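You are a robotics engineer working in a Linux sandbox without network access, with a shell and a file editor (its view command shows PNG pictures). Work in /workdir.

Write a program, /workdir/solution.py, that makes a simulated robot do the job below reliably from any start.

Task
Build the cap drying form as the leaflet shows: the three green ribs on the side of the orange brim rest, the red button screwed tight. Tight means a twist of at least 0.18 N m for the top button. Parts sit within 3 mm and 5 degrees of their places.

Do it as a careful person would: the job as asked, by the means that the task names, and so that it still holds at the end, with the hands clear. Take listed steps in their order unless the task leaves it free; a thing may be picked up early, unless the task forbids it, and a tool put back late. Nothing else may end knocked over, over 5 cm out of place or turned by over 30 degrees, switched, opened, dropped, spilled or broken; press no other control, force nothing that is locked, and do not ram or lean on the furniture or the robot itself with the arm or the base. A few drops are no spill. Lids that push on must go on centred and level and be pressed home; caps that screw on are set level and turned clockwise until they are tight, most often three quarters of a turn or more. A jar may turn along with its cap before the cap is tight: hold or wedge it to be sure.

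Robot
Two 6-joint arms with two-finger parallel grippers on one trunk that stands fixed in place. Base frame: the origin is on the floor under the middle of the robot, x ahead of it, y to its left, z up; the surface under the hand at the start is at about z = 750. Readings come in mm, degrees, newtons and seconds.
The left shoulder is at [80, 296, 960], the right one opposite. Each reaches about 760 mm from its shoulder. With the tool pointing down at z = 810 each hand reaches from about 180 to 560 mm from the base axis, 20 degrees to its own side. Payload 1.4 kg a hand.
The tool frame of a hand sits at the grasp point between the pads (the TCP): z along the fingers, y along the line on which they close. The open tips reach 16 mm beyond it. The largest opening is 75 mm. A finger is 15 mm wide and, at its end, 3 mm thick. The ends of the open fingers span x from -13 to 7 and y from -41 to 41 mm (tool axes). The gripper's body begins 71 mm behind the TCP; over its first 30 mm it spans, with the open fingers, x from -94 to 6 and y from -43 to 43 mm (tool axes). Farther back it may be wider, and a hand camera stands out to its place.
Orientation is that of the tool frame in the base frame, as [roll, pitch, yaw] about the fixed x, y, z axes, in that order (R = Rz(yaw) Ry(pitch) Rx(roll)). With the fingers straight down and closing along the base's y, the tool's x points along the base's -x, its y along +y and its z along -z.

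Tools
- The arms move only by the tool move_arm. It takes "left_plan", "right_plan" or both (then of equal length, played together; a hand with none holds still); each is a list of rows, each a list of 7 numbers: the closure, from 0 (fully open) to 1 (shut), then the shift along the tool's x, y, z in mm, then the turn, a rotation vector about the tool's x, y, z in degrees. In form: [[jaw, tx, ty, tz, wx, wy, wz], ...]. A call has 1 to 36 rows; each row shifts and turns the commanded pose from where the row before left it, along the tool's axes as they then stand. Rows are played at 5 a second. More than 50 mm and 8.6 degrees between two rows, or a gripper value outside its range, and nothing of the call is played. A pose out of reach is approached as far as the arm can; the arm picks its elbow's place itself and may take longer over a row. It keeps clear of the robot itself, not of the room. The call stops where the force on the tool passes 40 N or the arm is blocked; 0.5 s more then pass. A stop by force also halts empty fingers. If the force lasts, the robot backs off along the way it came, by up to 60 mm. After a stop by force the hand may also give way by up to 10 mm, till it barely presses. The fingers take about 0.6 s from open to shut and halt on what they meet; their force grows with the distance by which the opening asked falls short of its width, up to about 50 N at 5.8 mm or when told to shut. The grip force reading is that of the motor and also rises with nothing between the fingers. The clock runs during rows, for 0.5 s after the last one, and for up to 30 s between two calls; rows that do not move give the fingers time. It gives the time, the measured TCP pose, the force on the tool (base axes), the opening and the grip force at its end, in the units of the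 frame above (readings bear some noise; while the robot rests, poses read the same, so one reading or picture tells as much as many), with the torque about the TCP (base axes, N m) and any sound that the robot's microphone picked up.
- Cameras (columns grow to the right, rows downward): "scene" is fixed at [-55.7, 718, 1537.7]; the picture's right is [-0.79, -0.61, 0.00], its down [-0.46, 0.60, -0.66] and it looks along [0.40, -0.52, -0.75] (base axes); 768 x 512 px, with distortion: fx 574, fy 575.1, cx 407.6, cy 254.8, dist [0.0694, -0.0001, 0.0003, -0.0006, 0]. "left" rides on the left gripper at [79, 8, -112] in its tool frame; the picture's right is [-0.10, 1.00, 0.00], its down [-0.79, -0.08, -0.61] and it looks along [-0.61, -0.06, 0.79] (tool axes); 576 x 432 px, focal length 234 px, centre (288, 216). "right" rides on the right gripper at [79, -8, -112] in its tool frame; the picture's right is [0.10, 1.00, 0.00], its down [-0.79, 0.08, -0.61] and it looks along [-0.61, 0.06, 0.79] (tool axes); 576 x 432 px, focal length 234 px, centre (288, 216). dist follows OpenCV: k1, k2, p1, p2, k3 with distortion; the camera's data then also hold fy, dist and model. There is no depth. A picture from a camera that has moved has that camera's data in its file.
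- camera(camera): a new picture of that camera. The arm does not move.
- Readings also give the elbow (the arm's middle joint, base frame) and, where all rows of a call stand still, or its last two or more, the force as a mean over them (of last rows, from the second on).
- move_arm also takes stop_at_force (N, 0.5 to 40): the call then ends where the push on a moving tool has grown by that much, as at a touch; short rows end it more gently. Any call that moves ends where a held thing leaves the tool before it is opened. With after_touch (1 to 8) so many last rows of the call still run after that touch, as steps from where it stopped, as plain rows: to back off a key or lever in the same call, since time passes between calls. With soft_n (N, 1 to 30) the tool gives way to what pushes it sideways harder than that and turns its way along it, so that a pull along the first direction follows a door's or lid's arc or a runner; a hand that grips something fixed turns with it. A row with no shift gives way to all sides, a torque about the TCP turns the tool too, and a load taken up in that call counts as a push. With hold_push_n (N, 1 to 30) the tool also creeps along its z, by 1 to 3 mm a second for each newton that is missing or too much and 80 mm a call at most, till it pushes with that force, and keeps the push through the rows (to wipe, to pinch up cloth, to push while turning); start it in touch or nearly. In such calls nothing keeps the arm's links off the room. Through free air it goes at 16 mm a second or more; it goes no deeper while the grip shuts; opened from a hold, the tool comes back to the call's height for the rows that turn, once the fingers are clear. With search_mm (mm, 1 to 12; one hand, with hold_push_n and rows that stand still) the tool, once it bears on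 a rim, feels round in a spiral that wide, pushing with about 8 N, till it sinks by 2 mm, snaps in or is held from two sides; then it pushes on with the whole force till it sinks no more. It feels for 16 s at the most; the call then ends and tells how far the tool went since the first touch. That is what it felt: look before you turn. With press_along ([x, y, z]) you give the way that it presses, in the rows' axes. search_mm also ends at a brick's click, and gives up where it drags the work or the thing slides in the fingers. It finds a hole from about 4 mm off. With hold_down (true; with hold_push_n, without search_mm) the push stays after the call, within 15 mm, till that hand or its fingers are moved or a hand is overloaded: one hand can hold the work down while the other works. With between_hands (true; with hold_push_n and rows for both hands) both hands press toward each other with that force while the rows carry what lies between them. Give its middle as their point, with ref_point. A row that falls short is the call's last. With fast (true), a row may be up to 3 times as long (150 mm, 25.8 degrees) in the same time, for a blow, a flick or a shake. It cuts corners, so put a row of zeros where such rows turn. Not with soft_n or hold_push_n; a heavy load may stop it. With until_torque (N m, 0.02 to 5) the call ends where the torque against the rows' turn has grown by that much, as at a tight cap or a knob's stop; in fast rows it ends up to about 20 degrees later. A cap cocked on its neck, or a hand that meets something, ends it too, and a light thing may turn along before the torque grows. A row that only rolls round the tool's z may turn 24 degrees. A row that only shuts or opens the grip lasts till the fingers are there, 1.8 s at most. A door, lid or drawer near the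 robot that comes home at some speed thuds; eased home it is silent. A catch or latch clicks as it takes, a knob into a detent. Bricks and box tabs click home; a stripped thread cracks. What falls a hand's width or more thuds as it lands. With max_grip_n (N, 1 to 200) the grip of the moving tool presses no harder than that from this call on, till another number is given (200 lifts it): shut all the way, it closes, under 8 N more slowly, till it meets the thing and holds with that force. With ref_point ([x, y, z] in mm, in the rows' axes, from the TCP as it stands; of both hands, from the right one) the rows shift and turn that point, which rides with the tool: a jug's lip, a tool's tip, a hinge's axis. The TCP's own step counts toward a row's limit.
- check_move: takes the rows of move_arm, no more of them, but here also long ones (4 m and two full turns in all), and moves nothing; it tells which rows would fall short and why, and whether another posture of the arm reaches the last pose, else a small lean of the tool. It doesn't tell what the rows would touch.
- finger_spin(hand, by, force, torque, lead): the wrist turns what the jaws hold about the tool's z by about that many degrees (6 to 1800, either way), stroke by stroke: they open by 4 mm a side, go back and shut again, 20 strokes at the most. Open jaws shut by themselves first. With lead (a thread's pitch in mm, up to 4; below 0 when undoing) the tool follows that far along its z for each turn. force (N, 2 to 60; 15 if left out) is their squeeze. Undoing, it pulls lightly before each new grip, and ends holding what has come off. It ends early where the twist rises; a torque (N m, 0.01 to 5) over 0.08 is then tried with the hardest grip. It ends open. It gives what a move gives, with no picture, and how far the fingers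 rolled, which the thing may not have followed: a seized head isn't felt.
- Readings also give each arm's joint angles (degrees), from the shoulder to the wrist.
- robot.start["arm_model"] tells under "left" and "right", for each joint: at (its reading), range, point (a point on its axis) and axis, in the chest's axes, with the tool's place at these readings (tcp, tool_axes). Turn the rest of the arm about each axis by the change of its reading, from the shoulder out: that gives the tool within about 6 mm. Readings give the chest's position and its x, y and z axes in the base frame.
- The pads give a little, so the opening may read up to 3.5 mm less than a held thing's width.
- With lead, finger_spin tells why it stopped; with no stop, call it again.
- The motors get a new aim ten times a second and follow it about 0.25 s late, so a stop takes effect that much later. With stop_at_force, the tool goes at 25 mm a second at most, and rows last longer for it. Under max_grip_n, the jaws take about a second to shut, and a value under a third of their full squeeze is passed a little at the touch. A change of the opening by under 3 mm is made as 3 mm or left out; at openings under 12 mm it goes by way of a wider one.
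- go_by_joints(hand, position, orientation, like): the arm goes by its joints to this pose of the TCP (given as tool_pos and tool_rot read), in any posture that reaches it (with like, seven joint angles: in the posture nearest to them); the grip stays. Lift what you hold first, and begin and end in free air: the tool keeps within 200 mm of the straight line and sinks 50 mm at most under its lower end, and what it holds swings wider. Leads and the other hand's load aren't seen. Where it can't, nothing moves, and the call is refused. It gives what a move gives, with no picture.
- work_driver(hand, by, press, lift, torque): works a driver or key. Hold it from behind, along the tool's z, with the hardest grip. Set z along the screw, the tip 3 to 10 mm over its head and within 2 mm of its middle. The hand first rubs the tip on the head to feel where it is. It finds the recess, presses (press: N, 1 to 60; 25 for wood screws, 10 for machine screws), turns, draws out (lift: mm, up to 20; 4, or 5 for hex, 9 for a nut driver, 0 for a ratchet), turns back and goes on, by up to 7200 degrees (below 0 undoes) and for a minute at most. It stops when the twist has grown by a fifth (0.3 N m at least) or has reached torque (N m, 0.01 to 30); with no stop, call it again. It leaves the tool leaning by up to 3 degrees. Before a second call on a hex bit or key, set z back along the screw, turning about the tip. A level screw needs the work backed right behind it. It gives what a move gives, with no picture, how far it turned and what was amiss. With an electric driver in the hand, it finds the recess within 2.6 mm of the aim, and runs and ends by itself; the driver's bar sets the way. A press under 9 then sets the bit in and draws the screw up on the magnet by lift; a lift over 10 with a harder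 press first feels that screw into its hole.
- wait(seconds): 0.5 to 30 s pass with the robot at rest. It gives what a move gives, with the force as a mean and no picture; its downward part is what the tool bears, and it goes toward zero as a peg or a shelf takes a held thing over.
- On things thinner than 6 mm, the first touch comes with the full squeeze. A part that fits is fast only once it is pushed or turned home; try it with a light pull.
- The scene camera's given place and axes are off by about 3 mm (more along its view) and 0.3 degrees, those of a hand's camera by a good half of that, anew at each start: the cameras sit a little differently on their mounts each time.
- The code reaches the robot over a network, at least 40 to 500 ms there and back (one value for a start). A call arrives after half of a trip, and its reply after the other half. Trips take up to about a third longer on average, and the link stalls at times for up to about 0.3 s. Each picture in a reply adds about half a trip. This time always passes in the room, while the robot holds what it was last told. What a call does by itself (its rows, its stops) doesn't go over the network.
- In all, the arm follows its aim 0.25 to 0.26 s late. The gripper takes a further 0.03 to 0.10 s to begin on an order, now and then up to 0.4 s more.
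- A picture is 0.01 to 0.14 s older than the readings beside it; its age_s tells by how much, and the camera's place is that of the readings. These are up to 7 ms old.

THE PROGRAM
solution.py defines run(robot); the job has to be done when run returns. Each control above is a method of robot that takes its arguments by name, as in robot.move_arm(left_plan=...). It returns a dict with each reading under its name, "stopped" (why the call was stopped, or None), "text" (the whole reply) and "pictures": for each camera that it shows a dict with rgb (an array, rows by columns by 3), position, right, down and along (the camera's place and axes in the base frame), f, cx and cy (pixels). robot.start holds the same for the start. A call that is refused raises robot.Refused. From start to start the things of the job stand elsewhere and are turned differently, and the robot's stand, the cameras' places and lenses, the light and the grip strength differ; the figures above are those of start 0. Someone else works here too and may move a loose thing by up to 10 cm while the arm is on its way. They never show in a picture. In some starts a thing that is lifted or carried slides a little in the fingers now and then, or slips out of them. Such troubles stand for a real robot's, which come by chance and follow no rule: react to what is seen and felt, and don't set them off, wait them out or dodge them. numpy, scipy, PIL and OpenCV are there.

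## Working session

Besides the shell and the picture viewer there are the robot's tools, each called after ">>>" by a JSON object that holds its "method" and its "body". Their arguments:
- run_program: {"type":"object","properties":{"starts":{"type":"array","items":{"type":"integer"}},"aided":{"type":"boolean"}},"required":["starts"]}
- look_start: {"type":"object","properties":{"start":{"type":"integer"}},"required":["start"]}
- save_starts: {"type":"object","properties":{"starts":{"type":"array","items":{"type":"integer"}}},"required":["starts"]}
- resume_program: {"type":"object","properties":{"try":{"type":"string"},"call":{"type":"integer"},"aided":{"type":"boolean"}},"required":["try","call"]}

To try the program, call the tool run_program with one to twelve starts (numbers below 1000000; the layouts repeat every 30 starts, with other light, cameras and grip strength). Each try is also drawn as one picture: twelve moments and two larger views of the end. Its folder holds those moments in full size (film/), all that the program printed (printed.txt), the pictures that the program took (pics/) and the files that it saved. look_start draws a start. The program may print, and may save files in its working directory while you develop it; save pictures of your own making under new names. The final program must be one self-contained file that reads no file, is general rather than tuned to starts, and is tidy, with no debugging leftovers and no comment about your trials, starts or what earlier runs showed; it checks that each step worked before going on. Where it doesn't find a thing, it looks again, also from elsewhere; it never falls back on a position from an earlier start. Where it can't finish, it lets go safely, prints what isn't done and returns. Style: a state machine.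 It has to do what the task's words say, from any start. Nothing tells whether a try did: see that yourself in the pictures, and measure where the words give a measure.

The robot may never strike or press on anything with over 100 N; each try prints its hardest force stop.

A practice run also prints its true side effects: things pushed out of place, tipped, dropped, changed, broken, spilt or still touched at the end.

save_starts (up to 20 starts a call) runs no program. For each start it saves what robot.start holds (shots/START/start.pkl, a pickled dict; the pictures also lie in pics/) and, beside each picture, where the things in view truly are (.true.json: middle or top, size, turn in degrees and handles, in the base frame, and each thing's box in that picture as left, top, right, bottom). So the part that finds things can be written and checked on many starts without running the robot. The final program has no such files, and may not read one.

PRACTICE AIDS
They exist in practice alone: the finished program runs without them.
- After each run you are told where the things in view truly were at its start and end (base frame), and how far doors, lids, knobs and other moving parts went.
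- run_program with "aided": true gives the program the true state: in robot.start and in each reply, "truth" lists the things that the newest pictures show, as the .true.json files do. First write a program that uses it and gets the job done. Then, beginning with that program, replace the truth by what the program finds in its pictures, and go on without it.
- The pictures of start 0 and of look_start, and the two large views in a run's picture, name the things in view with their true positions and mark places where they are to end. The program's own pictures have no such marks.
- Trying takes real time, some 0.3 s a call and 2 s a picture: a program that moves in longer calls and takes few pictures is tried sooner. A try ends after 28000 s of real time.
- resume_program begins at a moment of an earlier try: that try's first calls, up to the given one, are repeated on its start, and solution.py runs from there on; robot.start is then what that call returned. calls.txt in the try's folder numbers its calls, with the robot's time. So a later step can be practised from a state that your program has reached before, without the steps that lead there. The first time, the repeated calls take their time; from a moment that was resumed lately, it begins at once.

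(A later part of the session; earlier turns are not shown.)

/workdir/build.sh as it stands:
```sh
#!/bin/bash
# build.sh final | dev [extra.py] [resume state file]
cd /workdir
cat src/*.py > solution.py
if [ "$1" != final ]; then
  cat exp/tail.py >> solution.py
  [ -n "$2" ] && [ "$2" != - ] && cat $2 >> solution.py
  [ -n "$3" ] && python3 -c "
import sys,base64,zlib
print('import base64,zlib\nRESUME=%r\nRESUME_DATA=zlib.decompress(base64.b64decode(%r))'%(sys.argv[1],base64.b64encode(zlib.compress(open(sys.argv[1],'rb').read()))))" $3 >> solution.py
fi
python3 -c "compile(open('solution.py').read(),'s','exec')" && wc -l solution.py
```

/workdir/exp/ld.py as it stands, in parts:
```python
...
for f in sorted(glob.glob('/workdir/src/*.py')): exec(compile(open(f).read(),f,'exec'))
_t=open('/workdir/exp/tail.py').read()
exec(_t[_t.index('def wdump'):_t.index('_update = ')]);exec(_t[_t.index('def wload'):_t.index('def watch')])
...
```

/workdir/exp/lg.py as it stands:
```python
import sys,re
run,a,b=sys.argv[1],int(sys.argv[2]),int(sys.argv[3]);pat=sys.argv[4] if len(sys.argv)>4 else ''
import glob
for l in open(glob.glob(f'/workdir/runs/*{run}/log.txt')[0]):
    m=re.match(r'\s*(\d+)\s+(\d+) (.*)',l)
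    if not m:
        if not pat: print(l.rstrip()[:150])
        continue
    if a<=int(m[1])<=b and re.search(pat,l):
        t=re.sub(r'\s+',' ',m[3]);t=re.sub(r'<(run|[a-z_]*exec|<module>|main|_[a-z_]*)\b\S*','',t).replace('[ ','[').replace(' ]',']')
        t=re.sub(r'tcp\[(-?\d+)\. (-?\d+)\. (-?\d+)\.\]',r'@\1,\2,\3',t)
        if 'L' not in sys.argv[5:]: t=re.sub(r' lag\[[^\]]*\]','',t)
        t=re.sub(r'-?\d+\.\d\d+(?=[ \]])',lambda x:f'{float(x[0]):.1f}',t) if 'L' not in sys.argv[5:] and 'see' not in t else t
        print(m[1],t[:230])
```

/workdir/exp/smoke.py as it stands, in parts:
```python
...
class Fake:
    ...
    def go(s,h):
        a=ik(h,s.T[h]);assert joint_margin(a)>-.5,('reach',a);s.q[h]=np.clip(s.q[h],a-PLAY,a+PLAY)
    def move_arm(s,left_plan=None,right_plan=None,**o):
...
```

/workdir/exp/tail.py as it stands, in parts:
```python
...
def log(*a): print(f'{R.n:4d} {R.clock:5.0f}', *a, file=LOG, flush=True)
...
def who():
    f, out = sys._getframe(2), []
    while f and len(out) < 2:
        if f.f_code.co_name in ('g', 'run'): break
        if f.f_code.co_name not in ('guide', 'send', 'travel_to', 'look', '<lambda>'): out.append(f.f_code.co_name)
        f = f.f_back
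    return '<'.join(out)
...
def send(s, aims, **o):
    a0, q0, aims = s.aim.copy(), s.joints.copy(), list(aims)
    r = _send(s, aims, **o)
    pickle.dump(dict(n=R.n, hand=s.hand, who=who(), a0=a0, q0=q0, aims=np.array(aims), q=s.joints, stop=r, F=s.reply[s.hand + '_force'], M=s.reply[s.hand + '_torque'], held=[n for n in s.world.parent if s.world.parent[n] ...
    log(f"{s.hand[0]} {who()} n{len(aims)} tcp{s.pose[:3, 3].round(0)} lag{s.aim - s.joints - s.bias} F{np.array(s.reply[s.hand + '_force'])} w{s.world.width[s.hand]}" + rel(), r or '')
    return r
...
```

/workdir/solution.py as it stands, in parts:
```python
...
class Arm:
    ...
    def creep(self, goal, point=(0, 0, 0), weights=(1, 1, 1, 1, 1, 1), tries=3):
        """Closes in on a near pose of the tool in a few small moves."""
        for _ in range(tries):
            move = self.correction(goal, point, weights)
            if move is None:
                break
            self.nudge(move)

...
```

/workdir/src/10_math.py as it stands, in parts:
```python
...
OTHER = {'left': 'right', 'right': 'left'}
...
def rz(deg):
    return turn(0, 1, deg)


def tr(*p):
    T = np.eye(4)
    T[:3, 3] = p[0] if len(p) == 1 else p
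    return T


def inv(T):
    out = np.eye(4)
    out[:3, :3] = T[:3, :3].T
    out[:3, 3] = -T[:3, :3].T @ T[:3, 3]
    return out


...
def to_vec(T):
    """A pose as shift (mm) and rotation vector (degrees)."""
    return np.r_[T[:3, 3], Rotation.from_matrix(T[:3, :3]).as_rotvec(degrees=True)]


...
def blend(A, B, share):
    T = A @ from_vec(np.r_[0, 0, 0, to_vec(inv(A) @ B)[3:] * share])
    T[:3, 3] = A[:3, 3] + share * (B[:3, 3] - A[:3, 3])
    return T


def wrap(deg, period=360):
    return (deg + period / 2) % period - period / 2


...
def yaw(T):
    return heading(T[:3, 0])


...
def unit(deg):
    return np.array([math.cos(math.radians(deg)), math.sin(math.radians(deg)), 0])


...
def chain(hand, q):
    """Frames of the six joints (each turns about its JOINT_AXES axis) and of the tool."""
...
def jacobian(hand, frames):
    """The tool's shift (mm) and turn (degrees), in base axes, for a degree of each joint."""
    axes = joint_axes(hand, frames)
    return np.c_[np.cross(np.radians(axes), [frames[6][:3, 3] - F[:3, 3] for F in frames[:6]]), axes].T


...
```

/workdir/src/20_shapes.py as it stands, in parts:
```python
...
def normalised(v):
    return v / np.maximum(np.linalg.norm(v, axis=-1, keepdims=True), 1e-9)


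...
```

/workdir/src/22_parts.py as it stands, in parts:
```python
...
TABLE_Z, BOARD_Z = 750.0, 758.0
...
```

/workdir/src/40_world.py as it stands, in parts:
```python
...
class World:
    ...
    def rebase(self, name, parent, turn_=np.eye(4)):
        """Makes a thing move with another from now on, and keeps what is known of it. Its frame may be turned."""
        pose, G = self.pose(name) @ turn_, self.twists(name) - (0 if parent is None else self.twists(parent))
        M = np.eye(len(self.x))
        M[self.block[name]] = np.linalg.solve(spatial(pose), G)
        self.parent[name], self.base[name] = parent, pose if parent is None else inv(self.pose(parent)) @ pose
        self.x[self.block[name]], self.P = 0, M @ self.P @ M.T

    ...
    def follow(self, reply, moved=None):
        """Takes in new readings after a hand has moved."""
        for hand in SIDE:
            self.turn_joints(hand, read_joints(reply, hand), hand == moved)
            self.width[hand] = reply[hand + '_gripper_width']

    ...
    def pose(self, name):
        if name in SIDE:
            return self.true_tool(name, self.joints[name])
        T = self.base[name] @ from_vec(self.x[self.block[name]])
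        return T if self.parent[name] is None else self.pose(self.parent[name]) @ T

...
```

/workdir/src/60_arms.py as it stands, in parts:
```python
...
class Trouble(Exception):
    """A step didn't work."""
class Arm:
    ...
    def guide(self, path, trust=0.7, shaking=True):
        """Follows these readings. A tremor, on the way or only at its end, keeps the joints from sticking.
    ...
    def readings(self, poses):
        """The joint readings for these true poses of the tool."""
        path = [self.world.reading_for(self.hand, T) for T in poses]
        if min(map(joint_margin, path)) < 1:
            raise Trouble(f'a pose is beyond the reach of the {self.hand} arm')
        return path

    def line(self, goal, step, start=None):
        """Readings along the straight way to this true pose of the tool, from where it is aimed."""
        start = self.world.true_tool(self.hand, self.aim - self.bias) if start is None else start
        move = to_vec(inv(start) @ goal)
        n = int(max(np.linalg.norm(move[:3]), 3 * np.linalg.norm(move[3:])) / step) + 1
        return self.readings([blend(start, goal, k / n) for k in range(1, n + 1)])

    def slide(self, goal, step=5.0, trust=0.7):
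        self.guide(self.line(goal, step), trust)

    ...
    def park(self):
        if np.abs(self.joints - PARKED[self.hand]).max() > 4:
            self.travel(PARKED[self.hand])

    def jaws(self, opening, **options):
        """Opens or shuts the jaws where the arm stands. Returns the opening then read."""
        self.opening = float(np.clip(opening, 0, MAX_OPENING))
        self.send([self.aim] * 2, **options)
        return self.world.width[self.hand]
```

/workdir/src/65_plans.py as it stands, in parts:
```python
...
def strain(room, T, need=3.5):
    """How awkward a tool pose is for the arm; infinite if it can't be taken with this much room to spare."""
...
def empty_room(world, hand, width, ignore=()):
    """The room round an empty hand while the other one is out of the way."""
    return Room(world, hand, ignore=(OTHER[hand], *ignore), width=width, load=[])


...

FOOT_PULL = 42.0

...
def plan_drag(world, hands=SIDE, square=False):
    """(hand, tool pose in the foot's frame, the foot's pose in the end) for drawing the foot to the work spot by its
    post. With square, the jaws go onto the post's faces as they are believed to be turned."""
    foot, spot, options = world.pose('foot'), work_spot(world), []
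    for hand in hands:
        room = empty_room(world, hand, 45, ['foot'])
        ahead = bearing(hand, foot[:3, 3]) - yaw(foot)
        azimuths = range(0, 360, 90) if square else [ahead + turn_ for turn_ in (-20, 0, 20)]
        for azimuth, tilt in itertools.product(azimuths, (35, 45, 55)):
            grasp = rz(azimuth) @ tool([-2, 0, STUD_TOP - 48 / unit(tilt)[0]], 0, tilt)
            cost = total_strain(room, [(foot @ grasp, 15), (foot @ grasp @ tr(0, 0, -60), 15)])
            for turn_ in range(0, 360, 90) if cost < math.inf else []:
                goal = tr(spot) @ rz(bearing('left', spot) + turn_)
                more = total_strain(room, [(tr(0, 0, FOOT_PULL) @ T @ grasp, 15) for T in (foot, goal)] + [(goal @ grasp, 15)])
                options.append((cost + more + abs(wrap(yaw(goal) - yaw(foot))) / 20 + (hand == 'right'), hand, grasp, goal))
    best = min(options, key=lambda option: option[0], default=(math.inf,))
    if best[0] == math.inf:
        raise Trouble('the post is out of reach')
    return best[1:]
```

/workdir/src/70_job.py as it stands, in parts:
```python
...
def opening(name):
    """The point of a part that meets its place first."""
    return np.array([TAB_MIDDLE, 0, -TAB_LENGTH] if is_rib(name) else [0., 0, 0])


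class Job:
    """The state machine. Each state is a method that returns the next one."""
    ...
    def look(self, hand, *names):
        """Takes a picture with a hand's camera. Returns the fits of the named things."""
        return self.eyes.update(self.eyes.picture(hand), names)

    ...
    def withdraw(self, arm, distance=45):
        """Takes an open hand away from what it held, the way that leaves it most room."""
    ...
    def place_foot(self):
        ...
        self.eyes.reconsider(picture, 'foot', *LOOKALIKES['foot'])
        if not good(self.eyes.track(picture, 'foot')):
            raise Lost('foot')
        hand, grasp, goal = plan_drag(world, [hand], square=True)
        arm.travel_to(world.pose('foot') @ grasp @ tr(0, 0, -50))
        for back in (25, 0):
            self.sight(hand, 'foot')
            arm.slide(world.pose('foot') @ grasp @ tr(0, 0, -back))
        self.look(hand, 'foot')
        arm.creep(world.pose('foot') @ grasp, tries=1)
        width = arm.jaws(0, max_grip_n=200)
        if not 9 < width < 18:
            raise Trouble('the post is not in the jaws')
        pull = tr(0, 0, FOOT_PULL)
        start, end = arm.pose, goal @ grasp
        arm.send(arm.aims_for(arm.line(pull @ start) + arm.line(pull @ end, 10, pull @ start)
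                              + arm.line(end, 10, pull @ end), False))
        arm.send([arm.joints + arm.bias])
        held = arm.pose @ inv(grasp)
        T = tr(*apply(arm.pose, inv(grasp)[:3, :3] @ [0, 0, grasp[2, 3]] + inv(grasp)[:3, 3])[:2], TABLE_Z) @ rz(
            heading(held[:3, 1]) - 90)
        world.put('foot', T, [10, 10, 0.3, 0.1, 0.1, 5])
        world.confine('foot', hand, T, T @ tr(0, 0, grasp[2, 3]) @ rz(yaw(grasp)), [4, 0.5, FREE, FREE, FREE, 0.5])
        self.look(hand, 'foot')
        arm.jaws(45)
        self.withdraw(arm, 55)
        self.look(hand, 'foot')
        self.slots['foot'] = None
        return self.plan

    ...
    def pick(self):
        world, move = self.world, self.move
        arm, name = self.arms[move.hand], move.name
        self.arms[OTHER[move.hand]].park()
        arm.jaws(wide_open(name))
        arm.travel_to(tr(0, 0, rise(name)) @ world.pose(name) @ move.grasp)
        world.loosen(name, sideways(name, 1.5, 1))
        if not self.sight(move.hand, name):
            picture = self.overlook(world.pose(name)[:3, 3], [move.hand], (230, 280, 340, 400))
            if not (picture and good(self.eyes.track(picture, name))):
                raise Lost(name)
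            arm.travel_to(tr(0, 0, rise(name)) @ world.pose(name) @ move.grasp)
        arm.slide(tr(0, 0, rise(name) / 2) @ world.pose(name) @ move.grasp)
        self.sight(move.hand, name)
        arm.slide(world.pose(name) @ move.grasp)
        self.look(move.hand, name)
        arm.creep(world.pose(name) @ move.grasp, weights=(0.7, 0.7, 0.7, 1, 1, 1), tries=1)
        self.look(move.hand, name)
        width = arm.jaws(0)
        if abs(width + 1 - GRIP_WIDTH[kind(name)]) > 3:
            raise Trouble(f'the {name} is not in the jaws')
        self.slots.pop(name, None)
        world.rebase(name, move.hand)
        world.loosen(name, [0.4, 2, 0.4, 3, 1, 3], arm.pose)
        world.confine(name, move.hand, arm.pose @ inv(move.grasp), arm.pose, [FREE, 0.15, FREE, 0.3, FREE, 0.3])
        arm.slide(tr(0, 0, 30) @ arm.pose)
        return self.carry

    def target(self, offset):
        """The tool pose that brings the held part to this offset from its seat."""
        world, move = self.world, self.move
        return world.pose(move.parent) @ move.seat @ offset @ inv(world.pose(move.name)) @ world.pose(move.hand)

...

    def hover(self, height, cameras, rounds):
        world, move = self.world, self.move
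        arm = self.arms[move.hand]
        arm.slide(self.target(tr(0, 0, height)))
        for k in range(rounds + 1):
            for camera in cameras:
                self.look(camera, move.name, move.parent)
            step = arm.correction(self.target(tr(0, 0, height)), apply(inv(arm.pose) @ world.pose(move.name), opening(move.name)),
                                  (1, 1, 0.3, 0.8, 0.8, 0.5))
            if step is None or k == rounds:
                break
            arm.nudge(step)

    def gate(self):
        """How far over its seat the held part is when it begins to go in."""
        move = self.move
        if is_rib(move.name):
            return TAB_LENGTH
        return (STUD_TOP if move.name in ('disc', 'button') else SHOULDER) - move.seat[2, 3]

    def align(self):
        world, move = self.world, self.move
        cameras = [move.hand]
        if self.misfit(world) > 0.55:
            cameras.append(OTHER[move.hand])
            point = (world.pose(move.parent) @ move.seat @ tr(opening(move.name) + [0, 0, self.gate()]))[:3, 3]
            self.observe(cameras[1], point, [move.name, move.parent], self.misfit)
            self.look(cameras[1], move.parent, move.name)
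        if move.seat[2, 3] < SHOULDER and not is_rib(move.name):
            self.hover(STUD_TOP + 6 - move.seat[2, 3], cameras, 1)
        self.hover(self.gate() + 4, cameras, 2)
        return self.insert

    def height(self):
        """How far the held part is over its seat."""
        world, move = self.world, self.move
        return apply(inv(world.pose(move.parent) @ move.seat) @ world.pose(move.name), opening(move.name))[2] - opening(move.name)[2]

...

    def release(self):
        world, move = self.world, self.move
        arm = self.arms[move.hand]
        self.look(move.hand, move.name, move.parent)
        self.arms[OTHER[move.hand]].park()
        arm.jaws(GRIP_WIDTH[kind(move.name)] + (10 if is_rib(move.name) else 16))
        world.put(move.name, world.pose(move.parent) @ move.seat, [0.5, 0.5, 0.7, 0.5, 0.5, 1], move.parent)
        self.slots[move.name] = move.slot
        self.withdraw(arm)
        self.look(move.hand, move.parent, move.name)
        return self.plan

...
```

```bash
cd /workdir && python3 - <<'EOF'
p='/workdir/src/70_job.py'; s=open(p).read()
def rep(a,b,new):
    global s
    i=s.index(a); j=s.index(b,i); s=s[:i]+new+s[j:]
rep("        self.look(hand, 'foot')\n        arm.creep(","        held = arm.pose @ inv(grasp)","""        self.look(hand, 'foot')
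        arm.slide(world.pose('foot') @ grasp)
        width = arm.jaws(0, max_grip_n=200)
        if not 9 < width < 18:
            raise Trouble('the post is not in the jaws')
        level = arm.pose[2, 3]
        for _ in range(8):
            end = goal @ grasp
            end[2, 3] = arm.pose[2, 3]
            way = (end - arm.pose)[:3, 3]
            if max(np.linalg.norm(way) / 8, abs(wrap(yaw(end @ rz(90)) - yaw(arm.pose @ rz(90)))) / 6) < 1 or end[2, 3] > level + 20:
                break
            path = [arm.joints] * 3 + arm.line(blend(arm.pose, end, min(1, 60 / np.linalg.norm(way))), 6, arm.pose)
            force = FOOT_DRAG * normalised(way) + [0, 0, FOOT_PULL]
            arm.follow([q + arm.bias + min(k / 2, 1) * arm.lead(q, force) for k, q in enumerate(path)]
                       + [path[-1] + arm.bias + share * arm.lead(path[-1], force) for share in (1, 0.7, 0.3, 0)])
        arm.guide([arm.joints], 0)
""")
s=s.replace("""        arm.creep(world.pose(name) @ move.grasp, weights=(0.7, 0.7, 0.7, 1, 1, 1), tries=1)
        self.look(move.hand, name)
""","""        if np.abs(to_vec(inv(arm.pose) @ world.pose(name) @ move.grasp)).max() > 1.2:
            arm.slide(world.pose(name) @ move.grasp, trust=0.3)
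            self.look(move.hand, name)
""").replace("""        arm.slide(world.pose(name) @ move.grasp)
        self.look""","""        arm.slide(world.pose(name) @ move.grasp, trust=0.3)
        self.look""")
rep("    def hover(","    def gate(","""    def offset(self):
        \"\"\"How the held part's opening lies off its place: shift (mm) and turn (degrees).\"\"\"
        world, move = self.world, self.move
        at = tr(opening(move.name))
        return to_vec(inv(world.pose(move.parent) @ move.seat @ at) @ world.pose(move.name) @ at)

    def hover(self, height, cameras, rounds):
        move = self.move
        for _ in range(rounds):
            self.arms[move.hand].slide(self.target(tr(0, 0, height)))
            for camera in cameras:
                self.look(camera, move.name, move.parent)
            if np.abs(self.offset() - [0, 0, height, 0, 0, 0]).max() < 1:
                break

""")
s=s.replace("cameras, 1)","cameras, 1)").replace("self.hover(self.gate() + 4, cameras, 2)","self.hover(self.gate() + 4, cameras, 3)")
rep("    def height(","    def release(","""    def press(self, shift, radius):
        \"\"\"Aims the held part at this shift from its seat, and then round a circle about that.\"\"\"
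        arm, twist = self.arms[self.move.hand], radius * (self.move.name in ('brim', 'plate'))
        circle_ = [tr(shift + radius * unit(angle)) @ rz(twist * unit(1.5 * angle)[1]) for angle in range(0, 720, 45)]
        arm.guide(arm.line(self.target(tr(shift)), 2.5 if radius else 4)
                  + arm.readings([self.target(T) for T in (circle_ if radius else []) + [tr(shift)]]), trust=0)

    def insert(self):
        gate, lead, radii = self.gate(), np.zeros(2), [0, 0, 0.7, 1.2, 1.2, 2, 2, 3]
        while self.offset()[2] > max(gate - 7, 1.5):
            before = self.offset()[2]
            self.press(np.r_[lead, min(before, gate) - 5], radii[0])
            lead -= 0.7 * self.offset()[:2]
            if self.offset()[2] > before - 2:
                radii.pop(0)
                if self.move.name == 'button':
                    return self.tighten
            if not radii:
                raise Trouble(f'the {self.move.name} does not go on')
        return self.tighten if self.move.name == 'button' else self.lower

    def lower(self):
        move = self.move
        for _ in range(8):
            if self.offset()[2] < move.lift + (4 if move.lift else 0.8):
                break
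            self.press(np.r_[0, 0, max(self.offset()[2] - 40, move.lift or -3)], 0)
        return self.release

""")
open(p,'w').write(s)
p='/workdir/src/65_plans.py'; s=open(p).read()
s=s.replace("FOOT_PULL = 42.0","FOOT_PULL, FOOT_DRAG = 11.0, 4.0  # newtons: upward, so that the foot slides without tipping, and along the way").replace("(tr(0, 0, FOOT_PULL) @ T @ grasp, 15)","(tr(0, 0, 40) @ T @ grasp, 15)")
open(p,'w').write(s)
p='/workdir/exp/tail.py'; s=open(p).read()
s=s.replace("('guide', 'send', 'travel_to', 'look', '<lambda>')","('guide', 'send', 'follow', 'travel_to', 'look', '<lambda>')").replace("""    return f" rel{to_vec(inv(w.pose(m.parent) @ m.seat) @ w.pose(m.name))}\"""","""    return f" rel{J.offset()}\"""")
open(p,'w').write(s)
EOF
cat > exp/x1.py <<'EOF'
def tighten(self):
    world, move = self.world, self.move
    arm = self.arms[move.hand]; hand = move.hand
    self.look(OTHER[hand], 'button', 'foot')
    self.arms[OTHER[hand]].park()
    arm.jaws(0, max_grip_n=25)
    room = empty_room(world, hand, 40, ['button'])
    def about(a, T): F = world.pose('foot'); return F @ rz(a) @ inv(F) @ T
    def span(T, s):
        a = 0
        while abs(a) < 130 and strain(room, tr(0, 0, 4) @ about(a + 5 * s, T)) < math.inf: a += 5 * s
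        return a
    total = 0
    for stroke in range(12):
        T = self.target(tr(0, 0, self.offset()[2]) @ rz(self.offset()[5])); end = span(T, -1); log('stroke', end)
        a = 0; stop = None
        while a > end:
            b = max(a - 30, end); h = arm.pose[2, 3] - T[2, 3]
            stop = arm.send([q + arm.bias + arm.lead(q, [0, 0, -2]) for q in arm.readings([tr(0, 0, h) @ about(x, T) for x in np.linspace(a, b, 7)[1:]])], until_torque=0.25)
            now = wrap(yaw(arm.pose @ rz(90)) - yaw(T @ rz(90)))
            r = arm.reply; M = np.array(r[hand + '_torque']) + np.cross((arm.pose[:3, 3] - world.pose('foot')[:3, 3]) / 1000, r[hand + '_force'])
            Jm = jacobian(hand, chain(hand, arm.joints)[:6] + [tr(world.pose('button')[:3, 3])]); Jm = np.vstack([np.degrees(Jm[:3]) / 1000, Jm[3:]])
            W = np.linalg.solve(Jm.T, STIFFNESS * np.radians(arm.aim - arm.bias - arm.joints))
            log(f'   turned {total + now:.0f} lag {now - b:.1f} h {self.offset()[2]:.1f} M {M} W {W}', stop); a = b
            if stop: break
        total += now
        self.look(hand, 'button', 'foot', 'disc')
        if stop:
            self.stops = getattr(self, 'stops', 0) + 1
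            if self.stops > 1: break
        arm.guide([arm.joints], 0)
        arm.jaws(42); world.rebase('button', None)
        T = arm.pose; back = span(T, 1)
        arm.guide(arm.readings([about(x, T) for x in np.linspace(0, back, back // 6 + 2)[1:]]), shaking=False)
        self.look(hand, 'button', 'foot', 'disc')
        B = world.pose('foot') @ tr(0, 0, world.pose('button')[2, 3] - TABLE_Z)
        G = B @ rz(yaw(inv(B) @ arm.pose @ rz(90)) - yaw(move.grasp @ rz(90))) @ move.grasp
        arm.slide(G)
        arm.jaws(0); world.rebase('button', hand)
    arm.jaws(45); world.rebase('button', None); self.withdraw(arm); self.look(hand, 'button', 'disc'); arm.park()
Job.tighten = tighten
EOF
cp exp/x1.py exp/x4.py; echo "STEPS[:]=['disc','button']" >> exp/x4.py; ./build.sh dev exp/x4.py; export OMP_NUM_THREADS=1 OPENBLAS_NUM_THREADS=1; sed -i 's/s.q\[h\]=np.clip(s.q\[h\],a-PLAY,a+PLAY)/s.q[h]=a/' exp/smoke.py; time python3 exp/smoke.py 0 5; tail -5 /tmp/smoke/0/log.txt | cut -c1-200
```

```text
2052 solution.py
0: 176 tighten trouble: a pose is beyond the reach of the left arm
EXC Trouble('a pose is beyond the reach of the left arm')
end at call 176 clock 377.59999999999235 cpu 6
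5: 189 tighten trouble: a pose is beyond the reach of the left arm
EXC Trouble('a pose is beyond the reach of the left arm')
end at call 189 clock 427.7999999999902 cpu 8
  File "solution.py", line 1282, in line
  File "solution.py", line 1274, in readings
Trouble: a pose is beyond the reach of the left arm

 176   378 END
real	0m8.555s
user	0m14.400s
sys	0m0.355s
```

>>> {"method": "run_program", "body": {"starts": [0,5,12], "aided": true}}

```text
start 0: the program ran to its end; ended at 644 s after 248 calls; force stops 0; side effects: none; picture: runs/015_start0/film.png
truly, at the start (base frame, mm): form foot middle [432.0, 265.0, 864.0], turned 105.0 degrees; long sleeve middle [529.0, 4.0, 783.0], turned -164.0 degrees; brim rest middle [319.0, 512.0, 775.0], turned 179.0 degrees; short collar middle [564.0, 65.0, 766.0], turned -89.0 degrees; band plate middle [488.0, 508.0, 776.0], turned -91.0 degrees; crown disc middle [476.0, 112.0, 763.0], turned -1.0 degrees; green rib middle [279.0, 85.0, 811.0], turned -89.0 degrees; green rib middle [324.0, 86.0, 811.0], turned -89.0 degrees; green rib middle [369.0, 86.0, 811.0], turned -89.0 degrees; yellow rib middle [414.0, 87.0, 811.0], turned -89.0 degrees; yellow rib middle [281.0, -15.0, 811.0], turned -89.0 degrees; yellow rib middle [326.0, -14.0, 811.0], turned -89.0 degrees; yellow rib middle [371.0, -14.0, 811.0], turned -89.0 degrees; yellow rib middle [416.0, -13.0, 811.0], turned -89.0 degrees; top button middle [471.0, -49.0, 767.0], turned 110.0 degrees; rib board middle [422.0, 36.0, 760.0], turned -89.0 degrees
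truly, at the end (base frame, mm): form foot middle [399.0, 252.0, 864.0], turned 82.0 degrees; long sleeve middle [529.0, 4.0, 783.0], turned -164.0 degrees; brim rest middle [319.0, 512.0, 775.0], turned 179.0 degrees; short collar middle [564.0, 65.0, 766.0], turned -89.0 degrees; band plate middle [488.0, 508.0, 776.0], turned -91.0 degrees; crown disc middle [399.0, 251.0, 964.0], turned 30.0 degrees; green rib middle [279.0, 85.0, 811.0], turned -89.0 degrees; green rib middle [324.0, 86.0, 811.0], turned -89.0 degrees; green rib middle [369.0, 86.0, 811.0], turned -89.0 degrees; yellow rib middle [414.0, 87.0, 811.0], turned -89.0 degrees; yellow rib middle [281.0, -15.0, 811.0], turned -89.0 degrees; yellow rib middle [326.0, -14.0, 811.0], turned -89.0 degrees; yellow rib middle [371.0, -14.0, 811.0], turned -89.0 degrees; yellow rib middle [416.0, -13.0, 811.0], turned -89.0 degrees; top button middle [399.0, 252.0, 981.0], turned 98.0 degrees; plate board middle [419.0, 509.0, 754.0], turned -91.0 degrees
end at call 248 clock 644.1 cpu 24

start 5: the program ran to its end; ended at 522 s after 204 calls; force stops 0; side effects: none; picture: runs/015_start5/film.png
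truly, at the start (base frame, mm): form foot middle [529.0, 275.0, 864.0], turned 116.0 degrees; long sleeve middle [527.0, 36.0, 783.0], turned -134.0 degrees; brim rest middle [335.0, 483.0, 775.0], turned 11.0 degrees; short collar middle [608.0, 93.0, 766.0], turned -68.0 degrees; band plate middle [505.0, 502.0, 776.0], turned -88.0 degrees; crown disc middle [540.0, 105.0, 763.0], turned 57.0 degrees; green rib middle [344.0, 105.0, 811.0], turned -93.0 degrees; green rib middle [389.0, 103.0, 811.0], turned -93.0 degrees; green rib middle [434.0, 100.0, 811.0], turned -93.0 degrees; yellow rib middle [479.0, 97.0, 811.0], turned -93.0 degrees; yellow rib middle [339.0, 5.0, 811.0], turned -93.0 degrees; yellow rib middle [383.0, 3.0, 811.0], turned -93.0 degrees; yellow rib middle [428.0, 0.0, 811.0], turned -93.0 degrees; yellow rib middle [473.0, -2.0, 811.0], turned -93.0 degrees; top button middle [577.0, -28.0, 767.0], turned 175.0 degrees; plate board middle [436.0, 500.0, 754.0], turned -88.0 degrees
truly, at the end (base frame, mm): form foot middle [478.0, 254.0, 864.0], turned 77.0 degrees; long sleeve middle [527.0, 36.0, 783.0], turned -134.0 degrees; brim rest middle [335.0, 483.0, 775.0], turned 11.0 degrees; short collar middle [608.0, 93.0, 766.0], turned -68.0 degrees; band plate middle [505.0, 502.0, 776.0], turned -88.0 degrees; crown disc middle [381.0, 288.0, 755.0], turned 68.0 degrees; green rib middle [344.0, 105.0, 811.0], turned -93.0 degrees; green rib middle [389.0, 103.0, 811.0], turned -93.0 degrees; green rib middle [434.0, 100.0, 811.0], turned -93.0 degrees; yellow rib middle [479.0, 97.0, 811.0], turned -93.0 degrees; yellow rib middle [339.0, 5.0, 811.0], turned -93.0 degrees; yellow rib middle [383.0, 3.0, 811.0], turned -93.0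 degrees; yellow rib middle [428.0, 0.0, 811.0], turned -93.0 degrees; yellow rib middle [473.0, -2.0, 811.0], turned -93.0 degrees; top button middle [331.0, 308.0, 759.0], turned 155.0 degrees; plate board middle [436.0, 500.0, 754.0], turned -88.0 degrees
32 place_foot trouble: the foot is not where it was
end at call 204 clock 521.6 cpu 32

start 12: the program ran to its end; ended at 636 s after 249 calls; force stops 0; side effects: none; picture: runs/015_start12/film.png
truly, at the start (base frame, mm): form foot middle [373.0, 254.0, 864.0], turned 91.0 degrees; long sleeve middle [479.0, 85.0, 783.0], turned -131.0 degrees; brim rest middle [311.0, 442.0, 775.0], turned -180.0 degrees; short collar middle [554.0, 100.0, 766.0], turned -109.0 degrees; band plate middle [470.0, 505.0, 776.0], turned -90.0 degrees; crown disc middle [485.0, 1.0, 763.0], turned -24.0 degrees; green rib middle [267.0, 85.0, 811.0], turned -88.0 degrees; green rib middle [312.0, 87.0, 811.0], turned -88.0 degrees; green rib middle [357.0, 89.0, 811.0], turned -88.0 degrees; yellow rib middle [402.0, 90.0, 811.0], turned -88.0 degrees; yellow rib middle [271.0, -14.0, 811.0], turned -88.0 degrees; yellow rib middle [316.0, -13.0, 811.0], turned -88.0 degrees; yellow rib middle [361.0, -11.0, 811.0], turned -88.0 degrees; yellow rib middle [406.0, -10.0, 811.0], turned -88.0 degrees; top button middle [556.0, -1.0, 767.0], turned -175.0 degrees; rib board middle [411.0, 39.0, 760.0], turned -88.0 degrees
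truly, at the end (base frame, mm): form foot middle [368.0, 260.0, 864.0], turned 84.0 degrees; long sleeve middle [479.0, 85.0, 783.0], turned -131.0 degrees; brim rest middle [311.0, 442.0, 775.0], turned -180.0 degrees; short collar middle [554.0, 100.0, 766.0], turned -109.0 degrees; band plate middle [470.0, 505.0, 776.0], turned -90.0 degrees; crown disc middle [368.0, 260.0, 964.0], turned -17.0 degrees; green rib middle [267.0, 85.0, 811.0], turned -88.0 degrees; green rib middle [312.0, 87.0, 811.0], turned -88.0 degrees; green rib middle [357.0, 89.0, 811.0], turned -88.0 degrees; yellow rib middle [402.0, 90.0, 811.0], turned -88.0 degrees; yellow rib middle [271.0, -14.0, 811.0], turned -88.0 degrees; yellow rib middle [316.0, -13.0, 811.0], turned -88.0 degrees; yellow rib middle [361.0, -11.0, 811.0], turned -88.0 degrees; yellow rib middle [406.0, -10.0, 811.0], turned -88.0 degrees; top button middle [368.0, 260.0, 981.0], turned 160.0 degrees; plate board middle [401.0, 505.0, 754.0], turned -90.0 degrees
end at call 249 clock 636.1 cpu 25
```

```bash
cd /workdir; python3 exp/lg.py 015_start0 28 130 | cut -c1-190
```

```text
28 see l track<sight foot:0.83/0.7/222 
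29 l slide<place_foot n15 @431,265,920 F[-0.9 0.4 -0.1] w55.1 
30 see l place_foot foot:0.85/1.0/207 
31 l slide<place_foot n10 @432,266,919 F[-0.3 0.5 0.3] w55.1 
32 l jaws<place_foot n2 @432,265,919 F[-1.2 -1.9 -0.3] w12.2 
33 l place_foot n17 @389,259,924 F[5.6 -4.4 -0.8] w11.9 
34 l place_foot n10 @388,259,924 F[6.1 -3.9 -5.3] w11.9 
35 l place_foot n10 @387,260,924 F[5.1 -3.6 -5.7] w11.9 
36 l place_foot n10 @387,260,924 F[3.6 -4.6 -5.] w11.9 
37 l place_foot n10 @387,260,924 F[4.5 -2.8 -7.] w11.9 
38 l place_foot n10 @386,260,924 F[4.2 -3.1 -6.5] w11.9 
39 l place_foot n10 @386,261,924 F[7.8 -2.8 -5.9] w11.9 
40 l place_foot n10 @386,260,924 F[4.4 -2.3 -7.] w11.9 
41 l place_foot n10 @387,257,923 F[2.5 -2. -1.3] w11.9 
42 see l place_foot foot:0.76/5.5/158 
43 l jaws<place_foot n2 @387,258,921 F[0.6 -1.2 -0.4] w44.9 
44 l slide<withdraw n14 @343,264,952 F[0.6 0.4 0.3] w44.9 
45 see l place_foot foot:0.81/5.9/225 
45 === STATE plan cpu14
45 === STATE pick disc left tilt20 lift0 slotNone cost6.9 cpu14
46 l jaws<pick n2 @345,265,954 F[0.3 0.4 -0.2] w74.9 
48 l travel<pick n38 @472,115,818 F[1.1 0.4 -0.9] w74.9 
49 see l track<sight disc:0.93/1.2/89 
50 l slide<pick n14 @472,113,797 F[0.4 0.6 -0.6] w74.9 
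51 see l track<sight disc:0.89/0.5/91 
52 l slide<pick n13 @472,113,779 F[0.7 -1.2 0.4] w74.9 
53 see l pick disc:0.93/0.4/90 
54 l jaws<pick n2 @472,113,779 F[-0.3 0.7 -0.1] w49.5 
55 l slide<pick n16 @470,114,802 F[0.1 -0.8 -0.2] w49.5 rel[12.8 -158.5 -177.9 0.7 0.9 -22.6] 
55 === STATE carry disc left tilt20 lift0 slotNone cost6.9 cpu15
56 l travel<carry n32 @396,253,1016 F[1.7 0.4 1.2] w49.5 rel[-0.9 -0.8 36.2 0.4 0.2 -0.3] 
57 see l carry foot:0.87/1.9/161 disc:0.73/3.2/70 rel[2.58 1.06 36.61 0.52 0.61 -0.07] doubt 1.26
57 === STATE align disc left tilt20 lift0 slotNone cost6.9 cpu15
59 r travel<observe n45 @408,146,1074 F[-0.4 0. -0.6] w74.9 rel[2.6 2.0 36.5 0.5 0.7 0.1] 
60 see r align foot:0.74/0.5/54 disc:0.63/2.0/42 rel[2.98 1.88 37.1 0.61 0.32 0.02] doubt 0.53
61 l slide<hover n13 @394,252,1002 F[0.7 0.2 0.5] w49.5 rel[0.1 -0.1 22.9 -0.3 -0.2 -0.1] 
62 see l hover<align disc:0.83/0.6/69 foot:0.86/0.9/153 rel[0.39 0.41 22.72 -0.34 -0.14 -0.04] doubt 0.62
63 see r hover<align disc:0.72/1.4/43 foot:0.58/2.3/49 rel[0.54 0.36 22.99 -0.29 -0.16 -0.09] doubt 0.43
63 === STATE insert disc left tilt20 lift0 slotNone cost6.9 cpu16
64 l press<insert n13 @394,252,994 F[-0.6 0.2 -1.4] w49.5 rel[0.3 0.5 14.1 -0.2 -0.1 0.3] 
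65 l press<insert n11 @394,252,989 F[-0.3 0.4 -0.3] w49.5 rel[0.1 0.5 9.7 0.0 -0.3 0.3] 
65 === STATE lower disc left tilt20 lift0 slotNone cost6.9 cpu16
66 l press<lower n14 @394,253,980 F[0. -0.4 1.] w49.5 rel[0.2 0.7 0.8 -0.4 -0.5 0.2] 
66 === STATE release disc left tilt20 lift0 slotNone cost6.9 cpu16
67 see l release disc:0.73/0.4/69 foot:0.85/1.5/162 rel[0.52 0.26 0.77 -0.35 -0.61 0.22] doubt 0.56
69 r travel<park n44 @249,-429,1047 F[0.1 -0.8 -0.1] w74.9 rel[0.6 0.2 0.8 -0.3 -0.7 0.2] 
70 l jaws<release n2 @394,252,980 F[0.4 0.1 0.3] w67.7 rel[0.3 0.1 0.4 -0.2 -0.7 0.1] 
71 l slide<withdraw n14 @394,252,1025 F[-0.2 -0.8 -0.1] w67.7 
72 see l release foot:0.84/0.9/129 disc:0.76/1.6/88 
72 === STATE plan disc left tilt20 lift0 slotNone cost6.9 cpu16
72 === STATE pick button left tilt20 lift0 slotNone cost9.3 cpu16
73 l jaws<pick n2 @393,252,1025 F[-0.5 -0.7 -0.4] w57.4 
75 l travel<pick n41 @470,-45,819 F[-1.4 1.1 -0.2] w57.4 
76 see l track<sight button:0.95/2.2/49 
77 l slide<pick n14 @467,-48,798 F[-0.1 0.8 -0.1] w57.4 
78 see l track<sight button:0.93/1.6/48 
79 l slide<pick n13 @467,-48,779 F[-1.3 1.3 -0.2] w57.4 
80 see l pick button:0.94/1.1/49 
81 l jaws<pick n2 @468,-48,779 F[-1.1 0.3 0.5] w26.7 
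82 l slide<pick n16 @465,-45,798 F[-1.6 1.2 -0.7] w26.7 rel[-153.7 -266.4 -192.2 1.1 0.6 -42.6] 
82 === STATE carry button left tilt20 lift0 slotNone cost9.3 cpu17
83 l travel<carry n36 @396,252,1019 F[1.5 -0.2 1.5] w26.7 rel[-0.6 -0.7 28.8 -0.3 -0.3 -0.3] 
84 see l carry foot:0.85/0.9/131 button:0.98/0.6/27 rel[-0.43 -0.54 28.9 -0.78 -0.63 -0.27] doubt 1.16
84 === STATE align button left tilt20 lift0 slotNone cost9.3 cpu17
86 r travel<observe n42 @327,147,1042 F[0.1 -0.3 0.] w74.9 rel[-0.3 -0.3 28.8 -0.8 -0.6 -0.2] 
87 see r align foot:0.78/0.4/38 button:0.67/2.2/23 rel[-0.34 -0.27 29.79 -0.66 -0.67 -0.19] doubt 0.54
88 l slide<hover n13 @397,253,1004 F[0.5 -1.1 0.7] w26.7 rel[0.8 -0.6 14.4 -0.2 -0.3 0.1] 
89 see l hover<align button:0.95/0.2/27 foot:0.89/1.0/133 rel[0.4 -0.92 14.36 -0.25 -0.26 0.] doubt 0.59
90 see r hover<align button:0.76/1.5/22 foot:0.80/0.3/39 rel[0.5 -1.12 14. -0.17 -0.21 -0.02] doubt 0.44
91 l slide<hover n10 @396,254,1000 F[0.7 -0.6 0.2] w26.7 rel[-0.0 0.7 11. 0.1 0.1 0.0] 
92 see l hover<align button:0.97/0.2/26 foot:0.84/0.7/132 rel[-0.27 0.53 10.94 0.05 0.13 0.07] doubt 0.45
93 see r hover<align button:0.75/1.0/23 foot:0.78/0.3/39 rel[-0.28 0.54 10.81 0.13 0.19 0.05] doubt 0.38
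94 l slide<hover n10 @397,254,1001 F[1.2 0. 0.6] w26.7 rel[0.4 0.4 11.2 0.1 0.0 0.1] 
95 see l hover<align button:0.94/0.2/27 foot:0.88/0.8/132 rel[0.6 0.56 11.18 0.04 -0.01 0.12] doubt 0.37
96 see r hover<align button:0.78/0.5/22 foot:0.74/0.3/39 rel[0.58 0.6 11.16 0.1 0.02 0.1] doubt 0.34
96 === STATE insert button left tilt20 lift0 slotNone cost9.3 cpu18
97 l press<insert n13 @397,253,997 F[2.6 -1.1 4.1] w26.7 rel[0.4 -0.9 7.3 -0.4 -0.4 -0.1] 
98 l press<insert n11 @397,253,996 F[-1.3 0. 1.] w26.4 rel[0.7 -0.8 6.9 -0.6 -0.5 -0.0] 
98 === STATE tighten button left tilt20 lift0 slotNone cost9.3 cpu18
99 see r tighten button:0.67/0.6/23 foot:0.73/0.4/37 rel[0.7 -0.91 6.79 -0.53 -0.54 -0.04] doubt 0.63
101 r travel<park n42 @247,-429,1046 F[0.6 -1.1 -0.2] w74.9 rel[0.7 -0.9 6.8 -0.5 -0.5 -0.0] 
102 l jaws<tighten n2 @398,253,996 F[-0.4 -0.5 1.] w26.7 rel[0.7 -0.9 6.8 -0.5 -0.5 -0.0] 
102 stroke -75
103  TEXT move_arm None left joints allow a turn about the tool's z of: [80.0, -160.0]
103 l tighten n6 @398,255,996 F[-1. -0.9 -0.5] w26.7 rel[0.5 -0.2 6.9 -0.1 -0.6 -29.0] 
103  turned -29 lag 1.1 h 6.9 M [0.1 -0.2 0.0] W [8.3 1.5 3.9 -0.1 2.6 -0.6] None
104  TEXT move_arm None left joints allow a turn about the tool's z of: [40.0, -200.0]
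104 l tighten n6 @400,256,996 F[-0.5 -0.3 -1.5] w26.7 rel[0.8 -0.0 6.8 0.2 -0.7 -59.4] 
104  turned -59 lag 0.7 h 6.8 M [0.0 0.1 0.0] W [9.2 1.2 4.3 -0.1 2.8 -0.6] None
105  TEXT move_arm None left joints allow a turn about the tool's z of: [30.0, -210.0]
105 l tighten n6 @400,257,996 F[-2.2 -0.8 0.] w26.7 rel[1.1 0.5 6.7 0.4 -0.6 -74.6] 
105  turned -75 lag 0.5 h 6.6 M [0.2 -0.5 0.1] W [7.1 0.7 2.7 -0.1 2.1 -0.5] None
106 see l tighten button:0.96/0.2/27 foot:0.78/2.0/140 disc:0.97/0.7/54 rel[0.78 -0.12 6.62 0.18 -1.08 -74.45] doubt 0.62
107 l tighten n10 @401,257,997 F[-0.4 -1.5 -1.7] w26.7 rel[1.1 -0.4 7.0 0.1 -1.2 -74.5] 
108 l jaws<tighten n2 @401,257,997 F[-0.2 -0.3 -0.9] w41.9 rel[1.3 -0.4 7.1 0.2 -1.2 -74.5] 
109 l tighten n31 @395,251,998 F[0.1 -0.9 -0.4] w41.9 
110 see l tighten button:0.93/0.8/45 foot:0.81/1.0/133 disc:0.62/1.7/62 
111 l slide<tighten n10 @398,249,996 F[-1.6 1. -1.] w41.9 
112 l jaws<tighten n2 @397,250,997 F[0.5 -0.7 1.7] w27.1 
112 stroke -130
113  TEXT move_arm None left joints allow a turn about the tool's z of: [140.0, -100.0]
113 l tighten n6 @397,252,996 F[1. -0.5 3.] w27.1 rel[1.6 -0.2 6.6 1.1 0.2 -103.4] 
113  turned -103 lag 1.1 h 6.6 M [-0.0 0.2 0.1] W [-5.7 3.3 -5.8 -0.8 -1.8 -0.4] None
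114  TEXT move_arm None left joints allow a turn about the tool's z of: [110.0, -130.0]
114 l tighten n6 @397,254,996 F[-1.2 -0.4 0.2] w27.1 rel[1.3 -0.5 6.0 0.9 0.2 -133.9] 
114  turned -134 lag 0.6 h 6.0 M [0.2 -0.4 -0.0] W [-1.5 2.0 -2.6 -0.5 -0.4 -0.2] None
115  TEXT move_arm None left joints allow a turn about the tool's z of: [70.0, -170.0]
115 l tighten n6 @398,255,996 F[-1.1 -0.8 1.1] w27.1 rel[0.9 -0.9 5.8 1.0 -0.4 -164.1] 
115  turned -164 lag 0.4 h 5.8 M [0.2 -0.3 0.1] W [5.3 1.3 1.9 -0.2 1.7 -0.3] None
116  TEXT move_arm None left joints allow a turn about the tool's z of: [40.0, -200.0]
116 l tighten n6 @399,256,995 F[-2.5 -1.3 -0.5] w27.1 rel[0.2 -0.5 5.5 -1.2 0.1 166.0] 
116  turned -194 lag 0.4 h 5.5 M [0.4 -0.5 0.1] W [10.2 1.8 4.9 -0.2 3.1 -0.7] None
117  TEXT move_arm None left joints allow a turn about the tool's z of: [30.0, -210.0]
117 l tighten n6 @400,256,995 F[1. -0.9 0.6] w27.1 rel[0.1 -0.8 5.5 -1.3 0.0 156.1] 
117  turned -204 lag 0.6 h 5.5 M [0.2 0.3 0.1] W [11.2 2.2 5.3 -0.3 3.3 -0.8] None
118 see l tighten button:0.97/0.9/25 foot:0.78/1.0/135 disc:0.97/0.7/54 rel[0.31 -0.65 5.64 -1.54 0.21 156.11] doubt 0.65
119 l tighten n10 @401,256,996 F[0.1 -1. -0.5] w27.1 rel[0.5 -1.4 6.0 -1.8 0.4 156.4] 
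120 l jaws<tighten n2 @401,256,996 F[0.7 -0.1 -0.1] w41.9 rel[0.5 -1.5 6.1 -1.8 0.5 156.4] 
121 l tighten n31 @396,251,996 F[-0.8 -0.3 -0.1] w41.9 
122 see l tighten button:0.94/0.7/45 foot:0.85/1.6/133 disc:0.69/1.9/58 
123 l slide<tighten n11 @397,249,995 F[0.8 0.2 0.9] w41.9 
124 l jaws<tighten n2 @397,249,995 F[-0.2 -0.1 0.] w27.1 
124 stroke -130
125  TEXT move_arm None left joints allow a turn about the tool's z of: [140.0, -100.0]
125 l tighten n6 @396,251,995 F[3. -0.8 3.] w27.1 rel[2.0 -0.0 6.0 -0.3 -1.0 127.3] 
125  turned -233 lag 0.8 h 6.1 M [0.2 0.8 0.1] W [-4.8 2.2 -5.0 -0.6 -1.4 -0.3] None
126  TEXT move_arm None left joints allow a turn about the tool's z of: [110.0, -130.0]
126 l tighten n6 @396,253,994 F[1.3 -0.4 4.4] w27.1 rel[1.5 -0.8 5.6 -0.1 -1.0 97.5] 
126  turned -263 lag 1.1 h 5.6 M [0.0 0.3 0.1] W [-3.2 3.2 -3.8 -0.8 -0.9 -0.3] None
127  TEXT move_arm None left joints allow a turn about the tool's z of: [80.0, -170.0]
127 l tighten n6 @397,256,994 F[-1.9 -0.7 -0.7] w27.1 rel[1.0 -1.1 5.3 -0.6 -0.6 67.1] 
127  turned -293 lag 0.7 h 5.3 M [0.1 -0.5 0.1] W [5.4 1.6 2.0 -0.2 1.8 -0.4] None
128  TEXT move_arm None left joints allow a turn about the tool's z of: [40.0, -200.0]
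128 l tighten n6 @399,257,993 F[-2.6 -1.5 0.2] w27.1 rel[0.5 -0.8 4.8 -0.3 -0.8 36.5] 
128  turned -324 lag 0.1 h 4.8 M [0.4 -0.8 0.1] W [7.5 1.8 3.2 -0.3 2.3 -0.5] None
129  TEXT move_arm None left joints allow a turn about the tool's z of: [30.0, -210.0]
129 l tighten n6 @400,257,993 F[-1. 0.2 0.1] w27.1 rel[0.2 -0.9 4.7 -0.2 -0.7 26.8] 
129  turned -334 lag 0.3 h 4.7 M [-0.0 -0.3 0.0] W [7.5 2.0 2.9 -0.3 2.2 -0.5] None
130 see l tighten button:0.96/1.0/27 foot:0.78/1.0/136 disc:0.99/1.0/52 rel[0.04 -0.81 4.91 -0.36 -0.81 26.76] doubt 0.66
```

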